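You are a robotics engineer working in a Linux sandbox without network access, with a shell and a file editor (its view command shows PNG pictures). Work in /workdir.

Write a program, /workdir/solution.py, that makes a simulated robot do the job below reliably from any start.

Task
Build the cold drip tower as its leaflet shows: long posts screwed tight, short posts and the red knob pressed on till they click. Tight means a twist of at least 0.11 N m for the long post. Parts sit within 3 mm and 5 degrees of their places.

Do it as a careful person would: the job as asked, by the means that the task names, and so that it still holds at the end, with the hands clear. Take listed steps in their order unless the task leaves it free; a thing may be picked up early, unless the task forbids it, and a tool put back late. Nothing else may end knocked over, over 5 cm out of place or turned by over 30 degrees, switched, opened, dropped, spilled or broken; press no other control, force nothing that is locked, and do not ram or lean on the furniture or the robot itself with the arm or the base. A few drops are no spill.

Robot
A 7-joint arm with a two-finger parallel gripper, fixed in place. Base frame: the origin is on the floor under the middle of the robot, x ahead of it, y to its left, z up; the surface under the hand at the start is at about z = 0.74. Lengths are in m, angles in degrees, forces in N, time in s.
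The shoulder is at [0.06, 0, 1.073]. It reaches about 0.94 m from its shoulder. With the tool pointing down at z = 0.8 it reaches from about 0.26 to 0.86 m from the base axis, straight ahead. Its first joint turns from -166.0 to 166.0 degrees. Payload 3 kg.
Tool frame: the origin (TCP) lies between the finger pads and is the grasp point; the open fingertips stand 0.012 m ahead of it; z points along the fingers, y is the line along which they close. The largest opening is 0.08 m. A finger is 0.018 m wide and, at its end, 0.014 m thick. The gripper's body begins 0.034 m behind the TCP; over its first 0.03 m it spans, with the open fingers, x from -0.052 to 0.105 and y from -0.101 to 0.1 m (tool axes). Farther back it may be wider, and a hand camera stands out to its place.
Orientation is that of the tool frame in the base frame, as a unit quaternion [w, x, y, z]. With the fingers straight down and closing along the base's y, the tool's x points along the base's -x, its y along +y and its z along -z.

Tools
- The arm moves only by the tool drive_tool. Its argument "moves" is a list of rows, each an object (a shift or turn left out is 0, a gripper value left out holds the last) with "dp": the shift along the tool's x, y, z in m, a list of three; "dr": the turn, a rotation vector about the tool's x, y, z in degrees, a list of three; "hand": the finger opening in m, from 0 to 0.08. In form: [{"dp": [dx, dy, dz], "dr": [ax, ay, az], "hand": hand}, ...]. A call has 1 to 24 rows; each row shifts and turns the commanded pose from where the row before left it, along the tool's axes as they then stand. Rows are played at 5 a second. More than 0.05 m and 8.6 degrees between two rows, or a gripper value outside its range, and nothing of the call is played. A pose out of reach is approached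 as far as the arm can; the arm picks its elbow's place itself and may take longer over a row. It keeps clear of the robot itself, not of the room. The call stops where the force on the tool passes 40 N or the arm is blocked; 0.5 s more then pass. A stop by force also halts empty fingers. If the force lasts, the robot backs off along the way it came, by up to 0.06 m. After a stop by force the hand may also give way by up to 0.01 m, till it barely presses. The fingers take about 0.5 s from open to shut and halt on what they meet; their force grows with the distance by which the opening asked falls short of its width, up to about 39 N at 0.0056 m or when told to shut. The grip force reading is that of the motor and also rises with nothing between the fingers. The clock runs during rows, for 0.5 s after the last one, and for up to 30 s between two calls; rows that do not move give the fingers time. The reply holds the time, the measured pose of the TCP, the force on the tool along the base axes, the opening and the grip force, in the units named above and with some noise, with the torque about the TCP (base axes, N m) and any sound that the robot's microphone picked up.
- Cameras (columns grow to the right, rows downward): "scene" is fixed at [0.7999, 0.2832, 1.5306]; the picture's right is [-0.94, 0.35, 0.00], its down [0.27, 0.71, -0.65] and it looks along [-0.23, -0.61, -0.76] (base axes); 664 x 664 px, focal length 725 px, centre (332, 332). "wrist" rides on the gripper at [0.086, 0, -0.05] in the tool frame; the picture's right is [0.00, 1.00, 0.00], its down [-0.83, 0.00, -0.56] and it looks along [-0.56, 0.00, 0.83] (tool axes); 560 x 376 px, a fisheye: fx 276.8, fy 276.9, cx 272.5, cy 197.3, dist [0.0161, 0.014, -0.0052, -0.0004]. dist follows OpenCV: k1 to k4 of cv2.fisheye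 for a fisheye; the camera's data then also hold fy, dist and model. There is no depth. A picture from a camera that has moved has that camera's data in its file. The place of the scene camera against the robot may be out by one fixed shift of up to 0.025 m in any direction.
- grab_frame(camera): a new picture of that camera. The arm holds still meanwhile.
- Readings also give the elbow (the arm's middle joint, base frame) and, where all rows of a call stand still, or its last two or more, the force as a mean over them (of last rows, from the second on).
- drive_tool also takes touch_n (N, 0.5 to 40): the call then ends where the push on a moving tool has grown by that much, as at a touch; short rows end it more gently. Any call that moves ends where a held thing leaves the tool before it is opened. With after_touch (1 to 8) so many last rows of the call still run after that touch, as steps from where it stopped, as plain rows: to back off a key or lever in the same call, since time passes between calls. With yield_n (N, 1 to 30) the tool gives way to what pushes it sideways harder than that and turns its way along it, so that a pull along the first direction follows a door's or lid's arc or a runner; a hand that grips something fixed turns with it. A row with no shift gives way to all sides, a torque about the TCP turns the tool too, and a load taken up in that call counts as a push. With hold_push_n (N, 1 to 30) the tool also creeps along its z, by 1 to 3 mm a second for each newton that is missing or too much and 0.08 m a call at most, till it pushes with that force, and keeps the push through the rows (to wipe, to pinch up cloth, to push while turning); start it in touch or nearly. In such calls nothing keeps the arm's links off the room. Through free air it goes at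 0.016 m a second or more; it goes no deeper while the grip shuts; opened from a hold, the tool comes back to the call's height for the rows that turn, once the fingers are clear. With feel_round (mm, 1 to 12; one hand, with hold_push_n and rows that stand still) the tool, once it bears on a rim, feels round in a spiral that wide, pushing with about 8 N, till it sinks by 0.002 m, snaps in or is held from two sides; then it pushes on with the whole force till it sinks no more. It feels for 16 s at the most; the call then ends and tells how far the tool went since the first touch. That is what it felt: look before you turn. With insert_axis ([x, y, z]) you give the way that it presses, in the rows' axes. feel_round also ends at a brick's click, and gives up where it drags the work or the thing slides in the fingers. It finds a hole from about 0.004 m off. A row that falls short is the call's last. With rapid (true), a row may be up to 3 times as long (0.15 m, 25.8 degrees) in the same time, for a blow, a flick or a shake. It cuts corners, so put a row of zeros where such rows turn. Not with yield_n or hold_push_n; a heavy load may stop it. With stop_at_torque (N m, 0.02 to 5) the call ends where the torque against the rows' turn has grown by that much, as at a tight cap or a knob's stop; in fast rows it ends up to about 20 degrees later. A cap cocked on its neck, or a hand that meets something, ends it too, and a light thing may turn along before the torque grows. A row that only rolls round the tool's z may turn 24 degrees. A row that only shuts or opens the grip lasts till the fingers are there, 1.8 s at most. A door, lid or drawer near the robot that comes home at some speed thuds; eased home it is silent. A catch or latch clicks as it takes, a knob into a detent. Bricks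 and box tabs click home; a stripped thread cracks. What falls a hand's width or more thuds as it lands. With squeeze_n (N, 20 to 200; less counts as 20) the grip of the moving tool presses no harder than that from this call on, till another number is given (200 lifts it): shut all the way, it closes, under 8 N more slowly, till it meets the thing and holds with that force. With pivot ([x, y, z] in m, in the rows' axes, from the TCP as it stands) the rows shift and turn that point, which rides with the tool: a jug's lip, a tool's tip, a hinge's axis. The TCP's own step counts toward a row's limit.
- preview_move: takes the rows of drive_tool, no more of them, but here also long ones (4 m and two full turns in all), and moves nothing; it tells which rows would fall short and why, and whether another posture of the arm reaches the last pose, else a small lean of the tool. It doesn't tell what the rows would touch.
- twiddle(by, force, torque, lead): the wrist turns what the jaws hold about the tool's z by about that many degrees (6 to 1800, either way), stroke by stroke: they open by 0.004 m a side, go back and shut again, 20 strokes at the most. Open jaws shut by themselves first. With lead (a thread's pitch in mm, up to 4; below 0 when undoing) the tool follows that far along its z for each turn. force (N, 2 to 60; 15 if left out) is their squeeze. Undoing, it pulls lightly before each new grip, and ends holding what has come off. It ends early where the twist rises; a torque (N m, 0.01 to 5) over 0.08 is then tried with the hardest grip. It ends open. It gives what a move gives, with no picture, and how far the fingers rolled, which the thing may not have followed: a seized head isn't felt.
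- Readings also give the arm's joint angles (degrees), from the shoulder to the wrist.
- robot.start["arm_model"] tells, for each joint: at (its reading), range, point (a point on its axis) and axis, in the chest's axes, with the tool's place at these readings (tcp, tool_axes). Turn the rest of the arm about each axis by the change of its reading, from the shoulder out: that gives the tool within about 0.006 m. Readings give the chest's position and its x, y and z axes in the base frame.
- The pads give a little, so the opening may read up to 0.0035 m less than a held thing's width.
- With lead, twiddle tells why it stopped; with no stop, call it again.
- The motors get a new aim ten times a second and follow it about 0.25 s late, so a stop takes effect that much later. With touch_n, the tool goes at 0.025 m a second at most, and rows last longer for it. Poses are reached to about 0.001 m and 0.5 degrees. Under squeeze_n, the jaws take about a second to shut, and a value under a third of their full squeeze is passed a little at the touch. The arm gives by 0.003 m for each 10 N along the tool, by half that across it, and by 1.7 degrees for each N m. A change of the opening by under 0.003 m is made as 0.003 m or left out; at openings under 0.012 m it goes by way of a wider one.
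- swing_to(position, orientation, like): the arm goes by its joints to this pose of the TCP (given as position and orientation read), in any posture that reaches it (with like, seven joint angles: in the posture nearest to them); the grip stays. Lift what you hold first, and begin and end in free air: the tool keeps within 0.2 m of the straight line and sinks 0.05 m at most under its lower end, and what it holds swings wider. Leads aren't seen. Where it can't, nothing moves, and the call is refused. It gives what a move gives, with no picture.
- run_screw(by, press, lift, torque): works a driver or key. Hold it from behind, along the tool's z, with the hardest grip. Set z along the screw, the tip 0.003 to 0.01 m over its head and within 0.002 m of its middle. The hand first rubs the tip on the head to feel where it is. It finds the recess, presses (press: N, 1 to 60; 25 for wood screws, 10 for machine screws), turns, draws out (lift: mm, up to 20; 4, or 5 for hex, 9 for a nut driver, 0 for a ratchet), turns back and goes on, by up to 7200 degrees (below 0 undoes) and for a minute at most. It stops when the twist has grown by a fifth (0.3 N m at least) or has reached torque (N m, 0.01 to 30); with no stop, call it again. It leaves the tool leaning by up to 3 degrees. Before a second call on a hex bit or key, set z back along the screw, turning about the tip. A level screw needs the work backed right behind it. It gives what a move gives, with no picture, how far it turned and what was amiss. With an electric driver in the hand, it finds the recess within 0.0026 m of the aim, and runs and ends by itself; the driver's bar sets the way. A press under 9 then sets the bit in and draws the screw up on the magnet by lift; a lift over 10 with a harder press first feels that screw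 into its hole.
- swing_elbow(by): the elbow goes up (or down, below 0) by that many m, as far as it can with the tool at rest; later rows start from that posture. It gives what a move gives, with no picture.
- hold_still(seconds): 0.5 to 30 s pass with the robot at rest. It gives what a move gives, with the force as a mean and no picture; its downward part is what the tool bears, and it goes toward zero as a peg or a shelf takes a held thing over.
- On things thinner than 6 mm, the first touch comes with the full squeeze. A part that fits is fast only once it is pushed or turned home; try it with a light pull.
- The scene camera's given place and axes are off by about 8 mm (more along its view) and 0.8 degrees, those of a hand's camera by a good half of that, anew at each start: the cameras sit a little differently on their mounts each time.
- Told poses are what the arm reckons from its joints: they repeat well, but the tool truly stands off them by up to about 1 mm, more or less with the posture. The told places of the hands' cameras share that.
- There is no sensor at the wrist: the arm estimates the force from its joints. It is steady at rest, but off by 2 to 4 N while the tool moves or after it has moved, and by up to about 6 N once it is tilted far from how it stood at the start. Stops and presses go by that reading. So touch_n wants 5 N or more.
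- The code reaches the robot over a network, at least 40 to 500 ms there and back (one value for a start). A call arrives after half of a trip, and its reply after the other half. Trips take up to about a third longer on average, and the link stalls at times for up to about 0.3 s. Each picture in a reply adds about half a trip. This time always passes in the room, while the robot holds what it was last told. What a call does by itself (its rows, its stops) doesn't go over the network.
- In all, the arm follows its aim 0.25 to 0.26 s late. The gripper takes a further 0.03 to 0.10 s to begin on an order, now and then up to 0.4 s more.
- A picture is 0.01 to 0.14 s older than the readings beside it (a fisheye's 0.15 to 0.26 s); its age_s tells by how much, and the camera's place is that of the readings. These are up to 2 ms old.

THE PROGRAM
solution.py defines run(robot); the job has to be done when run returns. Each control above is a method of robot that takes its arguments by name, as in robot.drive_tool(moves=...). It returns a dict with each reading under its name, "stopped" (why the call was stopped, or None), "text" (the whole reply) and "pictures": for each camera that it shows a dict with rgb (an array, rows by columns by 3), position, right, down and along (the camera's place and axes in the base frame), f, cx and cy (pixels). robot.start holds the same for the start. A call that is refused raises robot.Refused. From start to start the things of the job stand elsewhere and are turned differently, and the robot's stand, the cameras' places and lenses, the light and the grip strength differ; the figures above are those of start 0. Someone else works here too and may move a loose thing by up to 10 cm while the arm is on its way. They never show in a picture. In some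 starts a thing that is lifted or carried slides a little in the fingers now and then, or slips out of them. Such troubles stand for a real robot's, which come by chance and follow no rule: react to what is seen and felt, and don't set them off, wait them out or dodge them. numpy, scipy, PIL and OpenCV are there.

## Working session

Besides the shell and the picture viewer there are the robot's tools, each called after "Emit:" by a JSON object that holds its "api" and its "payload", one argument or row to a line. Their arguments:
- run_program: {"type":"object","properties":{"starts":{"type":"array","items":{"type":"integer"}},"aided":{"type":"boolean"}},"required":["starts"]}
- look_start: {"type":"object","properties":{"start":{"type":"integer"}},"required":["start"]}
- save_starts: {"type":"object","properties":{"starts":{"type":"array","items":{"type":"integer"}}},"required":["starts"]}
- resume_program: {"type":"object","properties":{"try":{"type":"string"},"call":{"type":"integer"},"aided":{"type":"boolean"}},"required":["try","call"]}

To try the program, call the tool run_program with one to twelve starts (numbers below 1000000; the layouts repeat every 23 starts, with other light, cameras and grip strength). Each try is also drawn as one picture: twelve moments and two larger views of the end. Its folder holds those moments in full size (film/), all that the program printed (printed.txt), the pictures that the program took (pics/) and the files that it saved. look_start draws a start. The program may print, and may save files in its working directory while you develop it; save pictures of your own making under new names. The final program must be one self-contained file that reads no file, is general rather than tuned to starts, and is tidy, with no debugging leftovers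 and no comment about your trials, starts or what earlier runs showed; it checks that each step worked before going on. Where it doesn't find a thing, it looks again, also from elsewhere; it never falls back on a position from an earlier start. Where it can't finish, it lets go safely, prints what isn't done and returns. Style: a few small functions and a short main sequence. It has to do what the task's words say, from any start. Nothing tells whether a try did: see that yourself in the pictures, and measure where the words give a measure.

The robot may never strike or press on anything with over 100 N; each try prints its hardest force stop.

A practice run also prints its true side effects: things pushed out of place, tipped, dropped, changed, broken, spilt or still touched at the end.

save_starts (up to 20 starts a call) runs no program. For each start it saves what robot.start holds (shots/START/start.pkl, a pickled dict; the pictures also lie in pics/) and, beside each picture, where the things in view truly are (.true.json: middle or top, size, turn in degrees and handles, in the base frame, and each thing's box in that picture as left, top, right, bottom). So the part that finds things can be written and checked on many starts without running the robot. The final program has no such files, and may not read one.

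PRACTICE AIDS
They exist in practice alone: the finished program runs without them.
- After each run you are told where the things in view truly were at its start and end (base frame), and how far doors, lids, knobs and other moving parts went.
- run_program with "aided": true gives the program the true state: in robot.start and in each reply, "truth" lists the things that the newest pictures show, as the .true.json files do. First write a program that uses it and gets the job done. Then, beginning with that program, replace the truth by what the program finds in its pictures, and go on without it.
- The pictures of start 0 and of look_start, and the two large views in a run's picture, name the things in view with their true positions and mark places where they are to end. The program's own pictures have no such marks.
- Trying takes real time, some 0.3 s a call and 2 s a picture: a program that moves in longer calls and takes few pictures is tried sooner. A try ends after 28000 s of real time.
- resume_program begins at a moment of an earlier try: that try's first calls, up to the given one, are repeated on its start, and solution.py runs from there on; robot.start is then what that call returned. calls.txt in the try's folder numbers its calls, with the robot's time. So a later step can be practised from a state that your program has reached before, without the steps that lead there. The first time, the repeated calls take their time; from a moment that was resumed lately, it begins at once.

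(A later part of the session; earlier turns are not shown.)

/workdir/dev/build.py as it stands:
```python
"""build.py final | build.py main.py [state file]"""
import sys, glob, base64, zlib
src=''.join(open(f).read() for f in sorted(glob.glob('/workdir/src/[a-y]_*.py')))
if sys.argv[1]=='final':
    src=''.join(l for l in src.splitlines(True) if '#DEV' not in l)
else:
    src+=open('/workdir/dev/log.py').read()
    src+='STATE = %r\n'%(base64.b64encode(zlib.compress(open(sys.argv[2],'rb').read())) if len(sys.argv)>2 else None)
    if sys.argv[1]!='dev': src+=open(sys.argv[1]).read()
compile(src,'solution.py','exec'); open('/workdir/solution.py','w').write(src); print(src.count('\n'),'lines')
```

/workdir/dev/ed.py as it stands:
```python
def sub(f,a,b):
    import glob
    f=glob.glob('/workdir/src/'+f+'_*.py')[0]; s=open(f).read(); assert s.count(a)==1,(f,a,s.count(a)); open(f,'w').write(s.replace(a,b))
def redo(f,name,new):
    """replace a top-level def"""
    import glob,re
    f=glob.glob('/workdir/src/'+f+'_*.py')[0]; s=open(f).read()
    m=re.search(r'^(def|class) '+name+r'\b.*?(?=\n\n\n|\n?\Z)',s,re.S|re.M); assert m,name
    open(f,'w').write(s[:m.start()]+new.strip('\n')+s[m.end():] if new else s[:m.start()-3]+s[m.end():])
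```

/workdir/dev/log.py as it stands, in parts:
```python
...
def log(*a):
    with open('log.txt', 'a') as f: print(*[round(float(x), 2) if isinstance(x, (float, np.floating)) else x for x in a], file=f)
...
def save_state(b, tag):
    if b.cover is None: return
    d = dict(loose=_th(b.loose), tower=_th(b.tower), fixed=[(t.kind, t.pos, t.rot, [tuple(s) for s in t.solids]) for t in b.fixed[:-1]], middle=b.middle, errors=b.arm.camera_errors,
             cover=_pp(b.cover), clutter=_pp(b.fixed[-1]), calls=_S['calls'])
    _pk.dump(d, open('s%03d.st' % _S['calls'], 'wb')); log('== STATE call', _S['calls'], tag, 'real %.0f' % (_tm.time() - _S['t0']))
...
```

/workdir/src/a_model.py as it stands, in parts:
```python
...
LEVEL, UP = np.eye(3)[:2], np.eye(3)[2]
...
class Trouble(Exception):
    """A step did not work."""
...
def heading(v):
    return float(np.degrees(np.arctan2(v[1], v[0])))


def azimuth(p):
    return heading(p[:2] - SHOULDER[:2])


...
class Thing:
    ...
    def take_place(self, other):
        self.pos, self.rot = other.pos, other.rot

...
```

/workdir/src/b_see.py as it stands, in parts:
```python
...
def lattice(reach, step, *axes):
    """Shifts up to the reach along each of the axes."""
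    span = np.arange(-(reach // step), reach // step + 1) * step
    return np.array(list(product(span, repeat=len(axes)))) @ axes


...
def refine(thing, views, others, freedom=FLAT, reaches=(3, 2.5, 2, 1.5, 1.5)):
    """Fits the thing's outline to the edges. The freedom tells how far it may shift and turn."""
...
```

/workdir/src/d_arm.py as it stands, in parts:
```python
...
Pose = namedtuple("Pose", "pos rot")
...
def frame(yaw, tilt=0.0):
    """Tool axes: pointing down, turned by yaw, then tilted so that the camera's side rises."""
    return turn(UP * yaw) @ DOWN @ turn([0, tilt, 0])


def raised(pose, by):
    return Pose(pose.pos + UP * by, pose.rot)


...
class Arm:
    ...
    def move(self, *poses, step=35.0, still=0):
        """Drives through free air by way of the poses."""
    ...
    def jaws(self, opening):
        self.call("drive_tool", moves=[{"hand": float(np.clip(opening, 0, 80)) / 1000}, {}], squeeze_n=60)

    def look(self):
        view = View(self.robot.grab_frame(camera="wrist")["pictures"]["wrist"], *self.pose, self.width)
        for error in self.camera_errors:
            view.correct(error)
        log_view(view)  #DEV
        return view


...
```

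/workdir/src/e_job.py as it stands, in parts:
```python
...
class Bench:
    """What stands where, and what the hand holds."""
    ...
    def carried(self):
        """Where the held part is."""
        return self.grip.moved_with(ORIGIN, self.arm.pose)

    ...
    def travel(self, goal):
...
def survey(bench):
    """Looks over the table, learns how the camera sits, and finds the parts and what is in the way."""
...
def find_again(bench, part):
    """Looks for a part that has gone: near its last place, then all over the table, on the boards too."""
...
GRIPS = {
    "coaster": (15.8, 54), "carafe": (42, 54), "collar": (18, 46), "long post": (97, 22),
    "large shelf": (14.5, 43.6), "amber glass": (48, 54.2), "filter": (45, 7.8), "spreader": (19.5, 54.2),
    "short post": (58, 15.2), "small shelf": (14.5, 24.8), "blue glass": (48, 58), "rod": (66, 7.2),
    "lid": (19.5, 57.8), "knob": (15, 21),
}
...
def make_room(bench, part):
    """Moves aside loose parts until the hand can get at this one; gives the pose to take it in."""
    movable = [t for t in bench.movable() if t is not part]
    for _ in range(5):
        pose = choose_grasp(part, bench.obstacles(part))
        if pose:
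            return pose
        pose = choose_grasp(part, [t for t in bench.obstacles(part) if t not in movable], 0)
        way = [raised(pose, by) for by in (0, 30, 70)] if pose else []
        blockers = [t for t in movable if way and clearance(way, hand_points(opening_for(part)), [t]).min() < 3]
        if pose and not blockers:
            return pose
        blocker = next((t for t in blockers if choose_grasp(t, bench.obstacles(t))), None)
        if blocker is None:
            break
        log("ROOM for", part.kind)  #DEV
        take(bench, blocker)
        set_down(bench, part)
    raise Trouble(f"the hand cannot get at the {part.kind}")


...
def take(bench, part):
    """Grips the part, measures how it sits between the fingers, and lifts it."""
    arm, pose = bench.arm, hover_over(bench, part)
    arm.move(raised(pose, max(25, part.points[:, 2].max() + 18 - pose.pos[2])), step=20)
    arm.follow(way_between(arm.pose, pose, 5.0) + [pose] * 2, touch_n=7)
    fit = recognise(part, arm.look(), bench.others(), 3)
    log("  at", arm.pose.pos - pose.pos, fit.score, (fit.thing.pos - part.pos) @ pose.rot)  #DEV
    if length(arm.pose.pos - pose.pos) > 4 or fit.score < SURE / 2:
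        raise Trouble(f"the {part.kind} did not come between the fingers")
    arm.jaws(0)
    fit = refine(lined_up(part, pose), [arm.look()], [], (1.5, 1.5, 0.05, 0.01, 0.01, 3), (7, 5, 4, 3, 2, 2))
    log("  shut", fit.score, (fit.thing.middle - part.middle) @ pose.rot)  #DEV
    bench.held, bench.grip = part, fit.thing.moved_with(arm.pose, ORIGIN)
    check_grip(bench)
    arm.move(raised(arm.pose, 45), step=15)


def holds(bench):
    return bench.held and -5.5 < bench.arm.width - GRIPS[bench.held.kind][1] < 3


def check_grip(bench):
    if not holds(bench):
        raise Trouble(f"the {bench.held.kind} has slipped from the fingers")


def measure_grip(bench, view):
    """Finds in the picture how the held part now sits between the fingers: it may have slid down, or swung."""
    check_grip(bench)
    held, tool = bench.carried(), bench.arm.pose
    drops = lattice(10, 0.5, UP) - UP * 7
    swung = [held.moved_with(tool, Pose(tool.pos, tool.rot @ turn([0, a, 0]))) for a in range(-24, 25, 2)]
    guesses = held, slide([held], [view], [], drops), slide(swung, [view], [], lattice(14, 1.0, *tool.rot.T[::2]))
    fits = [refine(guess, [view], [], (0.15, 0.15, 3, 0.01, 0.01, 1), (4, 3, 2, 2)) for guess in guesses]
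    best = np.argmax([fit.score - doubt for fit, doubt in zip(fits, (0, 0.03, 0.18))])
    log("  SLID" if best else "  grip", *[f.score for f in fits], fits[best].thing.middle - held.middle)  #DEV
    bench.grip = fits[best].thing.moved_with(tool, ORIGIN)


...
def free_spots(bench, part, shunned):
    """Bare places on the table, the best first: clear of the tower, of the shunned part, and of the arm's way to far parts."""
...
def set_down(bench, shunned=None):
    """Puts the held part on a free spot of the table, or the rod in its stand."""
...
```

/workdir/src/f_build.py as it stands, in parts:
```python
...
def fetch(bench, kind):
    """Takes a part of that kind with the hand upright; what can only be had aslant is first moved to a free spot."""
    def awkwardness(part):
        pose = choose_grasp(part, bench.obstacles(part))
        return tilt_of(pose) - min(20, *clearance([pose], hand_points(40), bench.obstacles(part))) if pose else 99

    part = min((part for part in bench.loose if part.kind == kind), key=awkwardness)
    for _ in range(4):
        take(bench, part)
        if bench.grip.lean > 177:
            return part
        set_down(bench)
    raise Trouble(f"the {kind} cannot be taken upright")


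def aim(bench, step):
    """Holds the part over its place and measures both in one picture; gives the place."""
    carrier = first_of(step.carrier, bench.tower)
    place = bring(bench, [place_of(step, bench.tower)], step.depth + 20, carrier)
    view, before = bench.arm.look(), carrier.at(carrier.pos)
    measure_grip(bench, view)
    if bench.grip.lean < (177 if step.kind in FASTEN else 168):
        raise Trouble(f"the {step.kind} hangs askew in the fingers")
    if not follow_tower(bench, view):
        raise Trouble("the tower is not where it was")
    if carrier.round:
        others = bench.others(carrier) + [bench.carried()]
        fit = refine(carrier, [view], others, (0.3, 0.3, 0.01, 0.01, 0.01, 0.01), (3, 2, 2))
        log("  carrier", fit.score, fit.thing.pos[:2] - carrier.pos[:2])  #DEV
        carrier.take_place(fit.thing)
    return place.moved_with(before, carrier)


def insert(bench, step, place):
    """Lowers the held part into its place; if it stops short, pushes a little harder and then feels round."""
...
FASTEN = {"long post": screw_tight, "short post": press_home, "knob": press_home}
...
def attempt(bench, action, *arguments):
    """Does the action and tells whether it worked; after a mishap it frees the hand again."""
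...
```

```bash
cd /workdir && for r in 018_start2 017_start1 018_start5; do n=$(grep -A1 -m1 "has slipped" runs/$r/log.txt | grep -o "#[0-9]*" | tr -d '#'); echo "$r $n"; for k in $((n-5)) $((n-4)) $((n-3)) $((n-2)); do grep -A7 "^# $k " runs/$r/full.txt | grep -E "# |time_s|^position|grip_w|stopped|finger_f" | tr '\n' ' '; echo; done; done; python - <<'EOF'
import glob,re
# finger force per run
for f in sorted(glob.glob('/workdir/runs/01[78]*/full.txt')):
    v=sorted(map(float,re.findall(r'finger_force: ([\d.]+)',open(f).read()))); print(f[14:26],v[-5:][0],end='; ')
EOF
```

```text
018_start2 104

# 100 drive_tool {'moves': 2}   time_s: 204.5 position: [0.8116, 0.0719, 0.8383] grip_width: 0.022 
# 101 drive_tool {'moves': 4}   time_s: 206.0 position: [0.8112, 0.0714, 0.8828] grip_width: 0.0079 finger_force: 40.0 
# 102 drive_tool {'moves': 17}   time_s: 210.1 position: [0.7664, 0.2897, 0.8937] grip_width: 0.0076 
017_start1 140

# 136 drive_tool {'moves': 2}   time_s: 492.6 position: [0.8703, -0.15, 0.8365] grip_width: 0.0221 
# 137 drive_tool {'moves': 4}   time_s: 494.2 position: [0.8705, -0.15, 0.881] grip_width: 0.0074 finger_force: 36.7 
# 138 drive_tool {'moves': 22}   time_s: 499.4 position: [0.7855, -0.167, 0.8634] grip_width: 0.0074 
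018_start5 35

# 31 drive_tool {'moves': 2}   time_s: 93.0 position: [0.6064, 0.0984, 0.7978] grip_width: 0.0158 
# 32 drive_tool {'moves': 4}   time_s: 94.7 position: [0.6062, 0.0983, 0.8432] grip_width: 0.0158 finger_force: 43.3 
# 33 drive_tool {'moves': 10}   time_s: 97.7 position: [0.5167, 0.0606, 0.8231] grip_width: 0.0055 
017_start1/f 37.5; 017_start12/ 33.6; 017_start18/ 31.3; 017_start2/f 0.1; 017_start20/ 34.5; 017_start3/f 30.5; 017_start5/f 44.5; 017_start7/f 29.4; 018_start1/f 37.6; 018_start12/ 33.4; 018_start18/ 31.6; 018_start2/f 40.4; 018_start20/ 34.6; 018_start5/f 44.4; 
```

```bash
cd /workdir && python - <<'EOF'
import sys; sys.path.insert(0,'dev')
from ed import *
redo('e','holds','''
def holds(bench):
    return bench.held and bench.arm.width > 3


def by_its_body(part, arm):
    """Whether the fingers span the part where they should; a post that slips may be caught by its pin."""
    return -5.5 < arm.width - GRIPS[part.kind][1] < 3
''')
sub('e','''    arm.jaws(0)
    fit = refine(lined''','''    arm.jaws(0)
    if not by_its_body(part, arm):
        raise Trouble(f"the fingers did not shut on the {part.kind}")
    fit = refine(lined''')
sub('e','''    check_grip(bench)
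    arm.move(raised(arm.pose, 45), step=15)
''','''    arm.move(raised(arm.pose, 45), step=15)
    if not by_its_body(part, arm):
        measure_grip(bench, arm.look())
''')
sub('e',"drops = lattice(10, 0.5, UP) - UP * 7","drops = np.outer(np.arange(GRIPS[held.kind][0] - 14 - held.height, 4, 0.5), UP)")
sub('e',"(0, 0.03, 0.18)","(0, 0.01, 0.18)")
sub('f',"        if bench.grip.lean > 177:\n","        if bench.grip.lean > 177 and by_its_body(part, bench.arm):\n")
sub('f','''    if bench.grip.lean < (177 if step.kind in FASTEN else 168):
        raise Trouble(f"the {step.kind} hangs askew in the fingers")''','''    if bench.grip.lean < (177 if step.kind in FASTEN else 168) or not by_its_body(bench.held, bench.arm):
        raise Trouble(f"the {step.kind} hangs badly in the fingers")''')
sub('e',"if t not in movable], 0)","if t not in movable], -2)")
EOF
cat > dev/m21.py <<'EOF'
def run(robot):
    bench = Bench(robot); arm = bench.arm
    survey(bench)
    rng = np.random.default_rng(int(abs(bench.tower[0].pos[0]) // 5))
    def drop(bench, kind):
        part = fetch(bench, kind)
        spot = free_spots(bench, part, None)[int(rng.integers(6))]
        lean = 0 if kind == 'rod' else 25 if 'post' in kind else 55
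        rot = frame(azimuth(spot) + rng.uniform(20, 190), lean)
        low = (bench.grip.points @ rot[2]).min()
        bench.travel(Pose(spot + UP * (rng.uniform(20, 50) - low), rot))
        arm.jaws(80); arm.move(raised(arm.pose, 60)); log('DROPPED', kind)
        part.take_place(bench.carried()); bench.held = None
        find_again(bench, part)
        save_state(bench, kind)
        for _ in range(3):
            if part.lean > 3:
                log('RIGHT', kind, 'heading', (heading(part.rot[:, 2]) - azimuth(part.pos)) % 360)
                take(bench, part); set_down(bench)
        log('RESULT', kind, part.lean)
    for kind in rng.permutation(['long post', 'short post', 'rod', 'knob', 'blue glass', 'amber glass', 'carafe', 'filter']):
        try:
            attempt(bench, drop, str(kind))
        except Trouble as t:
            log('FATAL', t); bench.held = None; arm.jaws(80)
EOF
python dev/build.py dev/m21.py
```

```text
1596 lines
```

Emit:
{"api": "run_program", "payload": {
  "starts": [3,4,22],
  "aided": true
}}

```text
start 3: the program ran to its end; ended at 817 s after 375 calls; force stops 0; side effects: none; picture: runs/019_start3/film.png
truly, at the start (base frame, m): drip tower base middle [0.674, 0.191, 0.758], turned 14.0 degrees; cork coaster middle [0.622, 0.364, 0.744], turned -102.0 degrees; glass carafe middle [0.503, 0.151, 0.77], turned -118.0 degrees; carafe collar middle [0.417, 0.349, 0.748], turned 90.0 degrees; large shelf middle [0.652, -0.009, 0.75], turned 7.0 degrees; amber grounds glass middle [0.627, 0.499, 0.768], turned 21.0 degrees; filter disc middle [0.58, 0.583, 0.761], turned 136.0 degrees; spreader dish middle [0.522, 0.29, 0.747], turned -166.0 degrees; small shelf middle [0.734, 0.368, 0.745],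 turned -95.0 degrees; blue water glass middle [0.535, 0.383, 0.768], turned 24.0 degrees; valve rod middle [0.569, -0.123, 0.781], turned -100.0 degrees; water glass lid middle [0.751, -0.131, 0.747], turned -96.0 degrees; long post middle [0.799, 0.056, 0.799], turned 77.0 degrees; long post middle [0.799, 0.014, 0.799], turned 109.0 degrees; long post middle [0.864, 0.039, 0.799], turned 126.0 degrees; long post middle [0.782, -0.052, 0.799], turned 70.0 degrees
truly, at the end (base frame, m): drip tower base middle [0.674, 0.191, 0.758], turned 14.0 degrees; cork coaster middle [0.622, 0.364, 0.744], turned -102.0 degrees; glass carafe middle [0.331, 0.571, 0.77], turned 159.0 degrees; carafe collar middle [0.417, 0.349, 0.748], turned 90.0 degrees; large shelf middle [0.652, -0.009, 0.75], turned 7.0 degrees; amber grounds glass middle [0.613, 0.499, 0.768], turned 21.0 degrees; filter disc middle [0.38, 0.678, 0.761], turned -156.0 degrees; spreader dish middle [0.522, 0.29, 0.747], turned -166.0 degrees; small shelf middle [0.734, 0.368, 0.745], turned -95.0 degrees; blue water glass middle [0.449, 0.507, 0.768], turned 48.0 degrees; valve rod middle [0.578, -0.229, 0.775], turned -129.0 degrees; water glass lid middle [0.751, -0.131, 0.747], turned -96.0 degrees; long post middle [0.799, 0.056, 0.799], turned 77.0 degrees; long post middle [0.799, 0.014, 0.799], turned 109.0 degrees; long post middle [0.864, 0.039, 0.799], turned 126.0 degrees; long post middle [0.714, -0.289, 0.799], turned 97.0 degrees
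A mishap: the arm did not get through (out of reach).

start 4: the program ran to its end; ended at 730 s after 377 calls; force stops 0; side effects: none; picture: runs/019_start4/film.png
truly, at the start (base frame, m): drip tower base middle [0.714, 0.151, 0.758], turned -167.0 degrees; cork coaster middle [0.42, 0.29, 0.744], turned 64.0 degrees; glass carafe middle [0.466, 0.183, 0.77], turned 39.0 degrees; carafe collar middle [0.442, 0.384, 0.748], turned -32.0 degrees; large shelf middle [0.637, -0.022, 0.75], turned -81.0 degrees; amber grounds glass middle [0.578, 0.253, 0.768], turned -79.0 degrees; filter disc middle [0.551, 0.164, 0.761], turned 152.0 degrees; spreader dish middle [0.701, 0.497, 0.747], turned 63.0 degrees; small shelf middle [0.677, 0.347, 0.745], turned 102.0 degrees; blue water glass middle [0.569, 0.463, 0.768], turned -8.0 degrees; valve rod middle [0.676, -0.155, 0.781], turned -112.0 degrees; water glass lid middle [0.672, -0.262, 0.747], turned 143.0 degrees; long post middle [0.795, 0.036, 0.799], turned 113.0 degrees; long post middle [0.827, -0.017, 0.799], turned 86.0 degrees; long post middle [0.83, -0.092, 0.799], turned 79.0 degrees; long post middle [0.758, -0.206, 0.799], turned 56.0 degrees
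truly, at the end (base frame, m): drip tower base middle [0.714, 0.151, 0.758], turned -167.0 degrees; cork coaster middle [0.42, 0.29, 0.744], turned 64.0 degrees; glass carafe middle [0.462, 0.137, 0.77], turned 153.0 degrees; carafe collar middle [0.442, 0.384, 0.748], turned -32.0 degrees; large shelf middle [0.637, -0.022, 0.75], turned -81.0 degrees; amber grounds glass middle [0.4, 0.533, 0.768], turned 55.0 degrees; filter disc middle [0.375, 0.387, 0.761], turned -102.0 degrees; spreader dish middle [0.701, 0.497, 0.747], turned 63.0 degrees; small shelf middle [0.677, 0.347, 0.745], turned 102.0 degrees; blue water glass middle [0.793, -0.226, 0.768], turned 40.0 degrees; valve rod middle [0.475, -0.234, 0.775], turned -97.0 degrees; long post middle [0.795, 0.036, 0.799], turned 113.0 degrees; long post middle [0.827, -0.017, 0.799], turned 86.0 degrees; long post middle [0.83, -0.092, 0.799], turned 79.0 degrees; long post middle [0.604, -0.271, 0.751], turned 135.0 degrees; short post middle [0.492, 0.023, 0.779], turned 67.0 degrees
A mishap: the arm did not get through (stopped in row 1: the held thing left the tool; the commanded pose is now the measured one).

start 22: the program ran to its end; ended at 902 s after 414 calls; force stops 0; side effects: none; picture: runs/019_start22/film.png
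truly, at the start (base frame, m): drip tower base middle [0.665, 0.1, 0.758], turned -91.0 degrees; cork coaster middle [0.558, 0.539, 0.744], turned 88.0 degrees; glass carafe middle [0.453, 0.232, 0.77], turned 109.0 degrees; carafe collar middle [0.453, 0.448, 0.748], turned -53.0 degrees; large shelf middle [0.642, -0.067, 0.75], turned 75.0 degrees; amber grounds glass middle [0.364, 0.387, 0.768], turned 64.0 degrees; filter disc middle [0.559, 0.385, 0.761], turned -155.0 degrees; spreader dish middle [0.697, 0.378, 0.747], turned -50.0 degrees; small shelf middle [0.736, 0.259, 0.745], turned -75.0 degrees; blue water glass middle [0.603, 0.246, 0.768], turned 100.0 degrees; valve rod middle [0.575, -0.191, 0.781], turned -84.0 degrees; water glass lid middle [0.84, -0.232, 0.747], turned 23.0 degrees; long post middle [0.799, -0.021, 0.799], turned 117.0 degrees; long post middle [0.813, -0.075, 0.799], turned 57.0 degrees; long post middle [0.713, -0.186, 0.799], turned 103.0 degrees; long post middle [0.782, -0.161, 0.799], turned 64.0 degrees
truly, at the end (base frame, m): drip tower base middle [0.665, 0.1, 0.758], turned -91.0 degrees; cork coaster middle [0.558, 0.539, 0.744], turned 88.0 degrees; glass carafe middle [0.46, 0.275, 0.77], turned -162.0 degrees; carafe collar middle [0.453, 0.448, 0.748], turned -53.0 degrees; large shelf middle [0.642, -0.067, 0.75], turned 75.0 degrees; amber grounds glass middle [0.362, 0.584, 0.768], turned 133.0 degrees; filter disc middle [0.562, 0.318, 0.761], turned -146.0 degrees; spreader dish middle [0.697, 0.378, 0.747], turned -50.0 degrees; small shelf middle [0.736, 0.259, 0.745], turned -75.0 degrees; blue water glass middle [0.356, 0.367, 0.768], turned -146.0 degrees; valve rod middle [0.575, -0.191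, 0.781], turned -82.0 degrees; water glass lid middle [0.84, -0.232, 0.747], turned 23.0 degrees; long post middle [0.799, -0.021, 0.799], turned 117.0 degrees; long post middle [0.813, -0.075, 0.799], turned 57.0 degrees; long post middle [0.574, -0.402, 0.751], turned -64.0 degrees; long post middle [0.782, -0.161, 0.799], turned 64.0 degrees
A mishap: the arm did not get through (stopped in row 4: the held thing left the tool; the commanded pose is now the measured one).
A mishap: the arm did not get through (out of reach).
A mishap: the arm did not get through (stopped in row 4: the held thing left the tool; the commanded pose is now the measured one).
```

```bash
cd /workdir && ls && ls runs | tail -20 && wc -l src/*.py
```

```text
dev
pics
runs
shots
solution.py
src
start0
015_start5
015_start7
016_start7
017_start1
017_start12
017_start18
017_start2
017_start20
017_start3
017_start5
017_start7
018_start1
018_start12
018_start18
018_start2
018_start20
018_start5
019_start22
019_start3
019_start4
  234 src/a_model.py
  236 src/b_see.py
  225 src/c_find.py
  177 src/d_arm.py
  392 src/e_job.py
  272 src/f_build.py
 1536 total
```

```bash
cd /workdir && cat src/a_model.py src/b_see.py
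```

```text
"""Builds the cold drip tower of the leaflet.

Lengths are in mm and angles in degrees, except where they pass to or from the robot.
"""
from collections import Counter, namedtuple
from contextlib import suppress
from functools import cached_property
from itertools import combinations, product

import cv2
import numpy as np
from scipy.ndimage import maximum_filter1d
from scipy.optimize import least_squares
from scipy.spatial.transform import Rotation

TABLE = 740.0
LEVEL, UP = np.eye(3)[:2], np.eye(3)[2]
SHOULDER = np.array([60.0, 0.0, 1073.0])


class Trouble(Exception):
    """A step did not work."""


# ---------------------------------------------------------------- shapes

Solid = namedtuple("Solid", "round hx hy z0 z1 x y")
Ring = namedtuple("Ring", "r z x y", defaults=(0, 0))


def cyl(r, z0, z1, x=0, y=0):
    return Solid(True, r, r, z0, z1, x, y)


def box(hx, hy, z0, z1, x=0, y=0):
    return Solid(False, hx, hy, z0, z1, x, y)


def corners(d):
    return [(d, d), (-d, d), (-d, -d), (d, -d)]


LONG_AT, SHORT_AT = corners(51), corners(33)

# Each kind of part: its solids, and further circles that show on it. The origin is under its middle.
SHAPES = {
    "base": ([box(68, 68, 6, 22), box(70, 70, 0, 6), cyl(33, 22, 36)] + [cyl(2.5, 22, 33, *c) for c in LONG_AT],
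             [Ring(29, 36)]),
    "coaster": ([cyl(27.3, 0, 8)], []),
    "carafe": ([cyl(27, 0, 44), cyl(21, 56, 60)], [Ring(18.5, 60)]),
    "collar": ([cyl(23, 6, 15), cyl(17, 0, 6)], []),
    "long post": ([cyl(10.9, 0, 105.2), cyl(4.2, 105.2, 117.4)], []),
    "large shelf": ([box(65, 65, 0, 10)] + [cyl(2.8, 10, 21, *c) for c in SHORT_AT],
                    [Ring(23.2, 10)] + [Ring(4.9, 10, *c) for c in LONG_AT]),
    "amber glass": ([cyl(27.1, 20, 56), cyl(22, 0, 20)], [Ring(24.3, 56)]),
    "filter": ([cyl(18.5, 0, 4.8), cyl(4, 4.8, 42)], []),
    "spreader": ([cyl(27.1, 6, 15), cyl(22.6, 0, 6)], [Ring(24, 15)]),
    "short post": ([cyl(7.7, 0, 64.2), cyl(3.2, 64.2, 76.5)], []),
    "small shelf": ([box(44, 44, 0, 10)], [Ring(21.2, 10)] + [Ring(4, 10, *c) for c in SHORT_AT]),
    "blue glass": ([cyl(29, 16, 56), cyl(20, 0, 16)], [Ring(26.6, 56)]),
    "rod": ([cyl(3.7, 4, 71.5), cyl(1.5, 0, 4)], []),
    "lid": ([cyl(28.9, 6, 14), cyl(24.2, 0, 6)], [Ring(4.3, 14)]),
    "knob": ([cyl(10.9, 0, 14), cyl(9, 14, 16.1)], []),
    "stand": ([box(20, 20, 0, 5), cyl(10.6, 5, 26)], []),
}
ROUNDED = {("carafe", 44), ("carafe", 56), ("rod", 4), ("knob", 14)}


def turn(vector):
    return Rotation.from_rotvec(vector, degrees=True).as_matrix()


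def turn_between(a, b):
    """The rotation vector that takes axes a to axes b, in the axes a."""
    return Rotation.from_matrix(a.T @ b).as_rotvec(degrees=True)


def heading(v):
    return float(np.degrees(np.arctan2(v[1], v[0])))


def azimuth(p):
    return heading(p[:2] - SHOULDER[:2])


def polar(angle, r, z):
    return turn(UP * angle) @ [r, 0, z] + SHOULDER * [1, 1, 0]


def length(v):
    return np.linalg.norm(v, axis=-1)


def skin(solids, spacing):
    """Points on the faces of the solids."""
    points = []
    for s in solids:
        spans = [np.linspace(-1, 1, int(size / spacing) + 2) for size in (2 * s.hx, 2 * s.hy, s.z1 - s.z0)]
        p = np.stack(np.meshgrid(*spans, indexing="ij"), -1).reshape(-1, 3)
        p = p[abs(p).max(1) == 1]
        if s.round:
            p[:, :2] *= (abs(p[:, :2]).max(1) / (length(p[:, :2]) + 1e-9))[:, None]
        points.append(p * [s.hx, s.hy, (s.z1 - s.z0) / 2] + [s.x, s.y, (s.z0 + s.z1) / 2])
    return np.vstack(points)


class Thing:
    """A rigid shape at a place."""

    def __init__(self, kind, pos, rot=None, solids=None):
        self.kind, self.pos = kind, np.array(pos, float)
        self.rot = np.eye(3) if rot is None else rot
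        self.solids, self.rings = SHAPES.get(kind, (solids, []))
        self.round = self.solids[0].round

    def at(self, pos, rot=None):
        return Thing(self.kind, pos, self.rot if rot is None else rot, self.solids)

    def take_place(self, other):
        self.pos, self.rot = other.pos, other.rot

    def moved_with(self, old, new):
        """Carried along by something that goes from the old place to the new one."""
        spin = Rotation.from_matrix(new.rot @ old.rot.T).as_matrix()
        return self.at(new.pos + spin @ (self.pos - old.pos), spin @ self.rot)

    def world(self, points):
        return np.asarray(points, float) @ self.rot.T + self.pos

    def local(self, points):
        return (points - self.pos) @ self.rot

    @property
    def height(self):
        return max(s.z1 for s in self.solids)

    @property
    def radius(self):
        return self.solids[0].hx * (1 if self.round else 1.42)

    @property
    def middle(self):
        return self.world(UP * self.height / 2)

    @property
    def lean(self):
        return float(np.degrees(np.arccos(np.clip(self.rot[2, 2], -1, 1))))

    @property
    def fallen(self):
        return self.lean > 45

    @property
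    def points(self):
        return self.world(skin(self.solids, 9))

    @property
    def bottom(self):
        return self.points[:, 2].min()

    def spun(self, angle):
        return self.nudged(np.r_[0, 0, 0, 0, 0, angle])

    def nudged(self, step):
        """Shifted by step[:3] and turned about its middle by step[3:]."""
        spin = turn(step[3:])
        return self.at(self.middle + spin @ (self.pos - self.middle) + step[:3], spin @ self.rot)

    def distance(self, points):
        """How far the points are from the shape; below zero inside it."""
        p, best = self.local(points), np.inf
        for s in self.solids:
            x, y = abs(p[..., 0] - s.x), abs(p[..., 1] - s.y)
            gaps = [np.hypot(x, y) - s.hx] if s.round else [x - s.hx, y - s.hy]
            gaps = np.array(gaps + [np.maximum(s.z0 - p[..., 2], p[..., 2] - s.z1)])
            outside = np.sqrt((np.maximum(gaps, 0) ** 2).sum(0))
            best = np.minimum(best, outside + np.minimum(gaps.max(0), 0))
        return best

    def hides(self, eye, points, margin):
        """Which points the shape, grown by the margin, hides from the eye."""
        start = self.local(eye)
        way = self.local(points) - start + 1e-9
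        hidden = np.zeros(way.shape[:-1], bool)
        for s in self.solids:
            low = np.array([s.x - s.hx, s.y - s.hy, s.z0]) - margin
            high = np.array([s.x + s.hx, s.y + s.hy, s.z1]) + margin
            a, b = (low - start) / way, (high - start) / way
            enter, leave = np.minimum(a, b).max(-1), np.maximum(a, b).min(-1)
            if s.round:
                off = start[:2] - (s.x, s.y)
                flat = (way[..., :2] ** 2).sum(-1)
                mid = -(way[..., :2] @ off) / flat
                half = np.sqrt(np.maximum(mid ** 2 - (off @ off - (s.hx + margin) ** 2) / flat, 0))
                enter, leave = np.maximum(enter, mid - half), np.minimum(leave, mid + half)
            hidden |= np.maximum(enter, 0) < np.minimum(leave, 1)
        return hidden

    def curves(self, eye, spacing):
        """The edges and outlines as seen from the eye: chains of points in the thing's own axes."""
        def line(a, b):
            return np.linspace(a, b, int(length(np.subtract(a, b)) / spacing) + 2)

        def circle(r, z, x, y):
            a = np.linspace(0, 2 * np.pi, max(9, int(6.3 * r / spacing)))
            return np.c_[x + r * np.cos(a), y + r * np.sin(a), z + 0 * a]

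        eye, chains = self.local(eye), [circle(*ring) for ring in self.rings]
        for s in self.solids:
            if s.round:
                chains += [circle(s.hx, z, s.x, s.y) for z in (s.z0, s.z1) if (self.kind, z) not in ROUNDED]
                off = eye[:2] - (s.x, s.y)
                spread = np.arccos(min(1, s.hx / (length(off) + 1e-9)))
                for a in np.arctan2(off[1], off[0]) + np.array([-spread, spread]):
                    x, y = s.x + s.hx * np.cos(a), s.y + s.hx * np.sin(a)
                    chains.append(line((x, y, s.z0), (x, y, s.z1)))
            else:
                for z, (i, (u, v)) in product((s.z0, s.z1), enumerate(corners(1))):
                    a, b = corners(1)[i - 1]
                    chains.append(line((s.x + u * s.hx, s.y + v * s.hy, z), (s.x + a * s.hx, s.y + b * s.hy, z)))
        return chains


FITTINGS = [box(12, 15, -88, -51, -41), box(19, 14, -76, -40, 87), box(25, 7, -100, -66, 55), cyl(55, -260, -110)]


def hand_shape(opening):
    """The gripper's body and its fingers, in the tool's axes."""
    solids = [box(20, 101, -62, -35), box(31, 103, -110, -62)]
    for side in (-1, 1):
        y = side * opening / 2
        solids += [box(9.5, 7, -10, 12, 0, y + side * 7), box(10.5, 7, -20, -10, 0, y + side * 14),
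                   box(10.5, 7, -35, -20, 0, y + side * 19)]
    return solids


# ---------------------------------------------------------------- pictures

def sample(image, uv):
    """The image's values at the pixel places uv, of any shape."""
    flat = uv.reshape(-1, 2).astype(np.float32)
    padded = np.resize(flat, (len(flat) // 1024 + 1, 1024, 2))
    values = cv2.remap(image, padded, None, cv2.INTER_LINEAR, borderMode=cv2.BORDER_REPLICATE)
    return values.reshape(-1, *image.shape[2:])[:len(flat)].reshape(uv.shape[:-1] + image.shape[2:])


def edge_flow(tone, grain=None):
    """At each pixel, the direction of the edge as a vector of twice its angle; short where the edge is faint."""
    gx, gy = (cv2.Sobel(tone, cv2.CV_32F, i, 1 - i) / 8 for i in (1, 0))
    xx, xy, yy = (np.einsum("ijk,ijk->ij", a, b) for a, b in ((gx, gx), (gx, gy), (gy, gy)))
    grain = grain or float(np.sqrt(np.median(xx + yy))) + 0.004
    return np.dstack([xx - yy, 2 * xy]) / (xx + yy + (2.5 * grain) ** 2)[..., None]


class View:
    """A picture of the wrist camera, with where the camera and the hand stood."""

    def __init__(self, picture, tool, tool_axes, opening):
        self.rgb = np.asarray(picture["rgb"], np.uint8)
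        self.focal = np.array([picture["f"], picture["fy"]])
        self.centre = np.array([picture["cx"], picture["cy"]])
        self.lens = np.r_[np.asarray(picture["dist"], float)[::-1], 1.0]
        self.eye = np.array(picture["position"]) * 1000
        self.axes = Rotation.from_matrix(np.c_[picture["right"], picture["down"], picture["along"]]).as_matrix()
        self.hand = Thing("hand", tool, tool_axes, hand_shape(opening))
        self.tone = np.log(cv2.GaussianBlur(self.rgb.astype(np.float32), (0, 0), 0.7) + 25)
        middle = self.tone[20:-60:3, 60:-60:3].reshape(-1, 3)
        greyest = np.argsort(np.ptp(middle, axis=1))[:len(middle) // 4]
        grey = np.ptp(middle - np.median(middle[greyest], 0), axis=1) < 0.06
        self.tone -= np.median(middle[grey] - middle[grey, 1:2], 0) + np.median(middle[grey, 1])
        self.flow = edge_flow(self.tone)

    def correct(self, error):
        """Shifts and turns the camera in its own axes; a seventh number raises it."""
        self.eye, self.axes = self.eye + self.axes @ error[:3] + UP * sum(error[6:]), self.axes @ turn(error[3:6])

    def project(self, points):
        q = (points - self.eye) @ self.axes
        r = np.hypot(q[..., 0], q[..., 1]) + 1e-9
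        angle = np.arctan2(r, q[..., 2])
        return self.centre + self.focal * q[..., :2] * (angle * np.polyval(self.lens, np.minimum(angle, 1.4) ** 2) / r)[..., None]

    def rays(self, uv):
        """Unit rays through pixels, in the camera's axes."""
        m = (uv - self.centre) / self.focal
        angle = r = length(m) + 1e-9
        for _ in range(5):
            angle = r / np.polyval(self.lens, angle ** 2)
        return np.concatenate([m * (np.sin(angle) / r)[..., None], np.cos(angle)[..., None]], -1)

    def inside(self, uv):
        size = np.array(self.rgb.shape[1::-1])
        return (uv > 4).all(-1) & (uv < size - 5).all(-1) & (length((uv - self.centre) / self.focal) < 1.07)

    @cached_property
    def open_area(self):
        """A picture that is 1 where the lens shows something other than the hand."""
        uv = np.dstack(np.meshgrid(*map(np.arange, self.rgb.shape[1::-1])))[::4, ::4] + 1.5
        clear = self.inside(uv) & ~self.hand.hides(self.eye, self.eye + 200 * self.rays(uv) @ self.axes.T, 4)
        return cv2.resize(clear.astype(np.float32), None, fx=4, fy=4)

    def sees(self, points, others):
        """Which of the points show in the picture, past the hand and the other things."""
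        seen = self.inside(self.project(points))
        for other in [self.hand] + list(others):
            if seen.any():
                seen[seen] = ~other.hides(self.eye, points[seen], 0.6 if other is self.hand else -0.2)
        return seen

    def outline(self, thing, others, spacing=3.0):
        """The thing's visible edge points in its own axes, and their normals in the picture."""
        if (thing.middle - self.eye) @ self.axes[:, 2] < 0.25 * length(thing.middle - self.eye):
            return np.zeros((0, 3)), np.zeros((0, 2))
        step = spacing * length(thing.middle - self.eye) / self.focal[0]
        chains = thing.curves(self.eye, step)
        starts, own = np.vstack([c[:-1] for c in chains]), np.vstack([c[1:] for c in chains])
        ahead = np.vstack([np.vstack([c[2:], c[1] if length(c[0] - c[-1]) < 1e-6 else c[-1]]) for c in chains])
        points = thing.world(own)
        along = self.project(thing.world(ahead)) - self.project(thing.world(starts))
        seen = self.sees(points, [thing] + others) & (length(along) > 0.8)
        self.ids = np.concatenate([[i] * (len(c) - 1) for i, c in enumerate(chains)])[seen]  #DEV
        along = along[seen] / length(along[seen])[:, None]
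        return own[seen], np.c_[-along[:, 1], along[:, 0]]

    def edge_offsets(self, uv, normals, reach):
        """How far along each normal the nearest clear edge lies, and how clear it is (0 to 1)."""
        steps = np.arange(-reach - 2, reach + 2.1, 0.5)
        tones = sample(self.tone, uv[:, None] + steps[:, None] * normals[:, None])
        slope = length(tones[:, 2:] - tones[:, :-2])
        left, mid, right, steps = slope[:, :-2], slope[:, 1:-1], slope[:, 2:], steps[2:-2]
        peaks = np.sqrt(mid) * ((mid >= left) & (mid > right)) * np.exp(-(steps / reach) ** 2)
        best = np.arange(len(uv)), peaks.argmax(1)
        a, b, c = left[best], mid[best], right[best]
        offsets = steps[best[1]] + np.clip(0.25 * (c - a) / (2 * b - a - c + 1e-9), -0.25, 0.25)
        agree = self.agreement(uv + offsets[:, None] * normals, normals)
        return offsets, np.clip(agree, 0, 1) * (peaks[best] > 0)

    def agreement(self, uv, normals):
        """Near 1 where the picture has an edge across the normal; 0 on average elsewhere."""
        x, y = normals[..., 0], normals[..., 1]
        flow = sample(self.flow, uv)
        return flow[..., 0] * (x * x - y * y) + flow[..., 1] * 2 * x * y


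Fit = namedtuple("Fit", "thing score count")
NOTHING = Fit(None, 0.0, 0)
FLAT = (30, 30, 0.01, 0.01, 0.01, 20)


def lattice(reach, step, *axes):
    """Shifts up to the reach along each of the axes."""
    span = np.arange(-(reach // step), reach // step + 1) * step
    return np.array(list(product(span, repeat=len(axes)))) @ axes


def slide(guesses, views, others, shifts):
    """Of the guesses, each with any of the shifts, the one whose outline best meets the edges of the pictures."""
    best = -np.inf, guesses[0]
    for guess in guesses:
        total, count = np.zeros(len(shifts)), 20
        for view in views:
            own, normals = view.outline(guess, others, 5.0)
            if len(own):
                total += view.agreement(view.project(guess.world(own) + shifts[:, None]), normals).sum(1)
                count += len(own)
        if total.max() / count > best[0] and total.any():
            best = total.max() / count, guess.at(guess.pos + shifts[total.argmax()])
    return best[1]


def edge_rows(thing, view, others, reach):
    """One row for each edge point: how it moves with the thing (6), how far off it is, how clear it is."""
    own, normals = view.outline(thing, others)
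    if not len(own):
        return np.zeros((0, 8))
    uv = view.project(thing.world(own))
    slopes = np.column_stack([((view.project(thing.nudged(step).world(own)) - uv) * normals).sum(1) / 0.05
                              for step in np.eye(6) * 0.05])
    if thing.round:
        slopes[:, 3:] -= np.outer(slopes[:, 3:] @ thing.rot[:, 2], thing.rot[:, 2])
    return np.column_stack([slopes, *view.edge_offsets(uv, normals, reach)])


def solve(slopes, offsets, clear, freedom, moved, scale):
    """A robust least-squares step, held back by the freedom of each unknown."""
    step, prior = np.zeros(len(moved)), np.diag(1 / np.square(freedom, dtype=float))
    for _ in range(4):
        weights = clear / (1 + ((offsets - slopes @ step) / scale) ** 2)
        step = np.linalg.solve(slopes.T * weights @ slopes + prior, slopes.T @ (weights * offsets) - prior @ moved)
    return step


def refine(thing, views, others, freedom=FLAT, reaches=(3, 2.5, 2, 1.5, 1.5)):
    """Fits the thing's outline to the edges. The freedom tells how far it may shift and turn."""
    moved = np.zeros(6)
    for reach in reaches:
        rows = np.vstack([edge_rows(thing, view, others, reach) for view in views] + [np.zeros((0, 8))])
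        if not len(rows):
            return Fit(thing, 0.0, 0)
        slopes, offsets, clear = rows[:, :6], rows[:, 6], rows[:, 7]
        step = solve(slopes, offsets, clear, freedom, moved, 0.35 * reach)
        thing, moved = thing.nudged(step), moved + step
    return Fit(thing, float(np.mean(clear * np.exp(-(offsets - slopes @ step) ** 2))), len(rows))


# ---------------------------------------------------------------- the camera's mounting

def match_features(views):
    """Pairs of rays to the same spot: the two views' numbers and the two rays in the camera's axes."""
    sift, found, pairs = cv2.SIFT_create(contrastThreshold=0.015), [], []
    for view in views:
        spots, marks = sift.detectAndCompute(cv2.cvtColor(view.rgb, cv2.COLOR_RGB2GRAY), None)
        uv = np.array([spot.pt for spot in spots]) - 0.25
        keep = sample(view.open_area, uv) > 0.99
        found.append((view.rays(uv[keep]), marks[keep]))
    for i, j in combinations(range(len(views)), 2):
        for near in cv2.BFMatcher().knnMatch(found[i][1], found[j][1], k=2):
            if len(near) == 2 and near[0].distance < 0.75 * near[1].distance:
                pairs.append(np.r_[i, j, found[i][0][near[0].queryIdx], found[j][0][near[0].trainIdx]])
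    return np.array(pairs)


def intersect(views, pairs, error):
    """Where the paired rays meet, by how many pixels they miss, and whether they meet plausibly."""
    axes = np.array([view.axes for view in views])
    eyes, axes = np.array([view.eye for view in views]) + axes @ error[:3], axes @ turn(error[3:])
    i, j = pairs[:, :2].astype(int).T
    a, b = np.einsum("nij,nj->ni", axes[i], pairs[:, 2:5]), np.einsum("nij,nj->ni", axes[j], pairs[:, 5:])
    gap, normal = eyes[j] - eyes[i], np.cross(a, b)
    sine = length(normal) + 1e-9
    s, t = ((np.cross(gap, ray) * normal).sum(1) / sine ** 2 for ray in (b, a))
    points = eyes[i] + a * s[:, None]
    miss = (gap * normal).sum(1) / sine / np.hypot(s, t) * views[0].focal[0]
    return points, miss, (np.minimum(s, t) > 110) & (s < 800) & (sine > 0.12) & (points[:, 2] > TABLE - 40)


def error_from_features(views, pairs):
    """The camera's shift and turn on its mount, roughly."""
    error = np.zeros(6)
    _, miss, sound = intersect(views, pairs, error)
    pairs = pairs[sound & (abs(miss) < 20)]
    for scale in (4, 1, 0.4):
        error = least_squares(lambda e: np.r_[intersect(views, pairs, e)[1], e[:3] / 40], error,
                              loss="cauchy", f_scale=scale).x
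    return error


def error_from_edges(views, things, reach):
    """What is left of the camera's error, from one fit of all things in all views."""
    blocks, size = [], 7 + 6 * len(views) + 3 * len(things)
    for (i, view), (j, thing) in product(enumerate(views), enumerate(things)):
        rows = edge_rows(thing, view, neighbours(thing, things), reach)
        lever = np.cross(thing.middle - view.eye, view.axes.T).T * np.pi / 180
        block = np.zeros((len(rows), size + 2))
        block[:, :6] = np.c_[-rows[:, :3] @ view.axes, rows[:, :3] @ lever - rows[:, 3:6] @ view.axes]
        block[:, 6] = -rows[:, 2]
        block[:, 7 + 6 * i:13 + 6 * i] = block[:, :6]
        block[:, 7 + 6 * len(views) + 3 * j + np.arange(3)] = rows[:, [0, 1, 5]]
        block[:, size:] = rows[:, 6:]
        blocks.append(block)
    rows = np.vstack(blocks)
    freedom = [9] * 7 + [0.15, 0.15, 0.15, 0.015, 0.015, 0.015] * len(views) + [5] * (3 * len(things))
    step = solve(rows[:, :size], rows[:, size], rows[:, -1] / 4, freedom, np.zeros(size), 0.35 * reach)
    for thing, (x, y, yaw) in zip(things, step[7 + 6 * len(views):].reshape(-1, 3)):
        thing.take_place(thing.nudged(np.r_[x, y, 0, 0, 0, yaw]))
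    return step[:7]


def neighbours(thing, things):
    return [t for t in things if t is not thing and length(t.pos[:2] - thing.pos[:2]) < 110 + t.radius + thing.radius]
```

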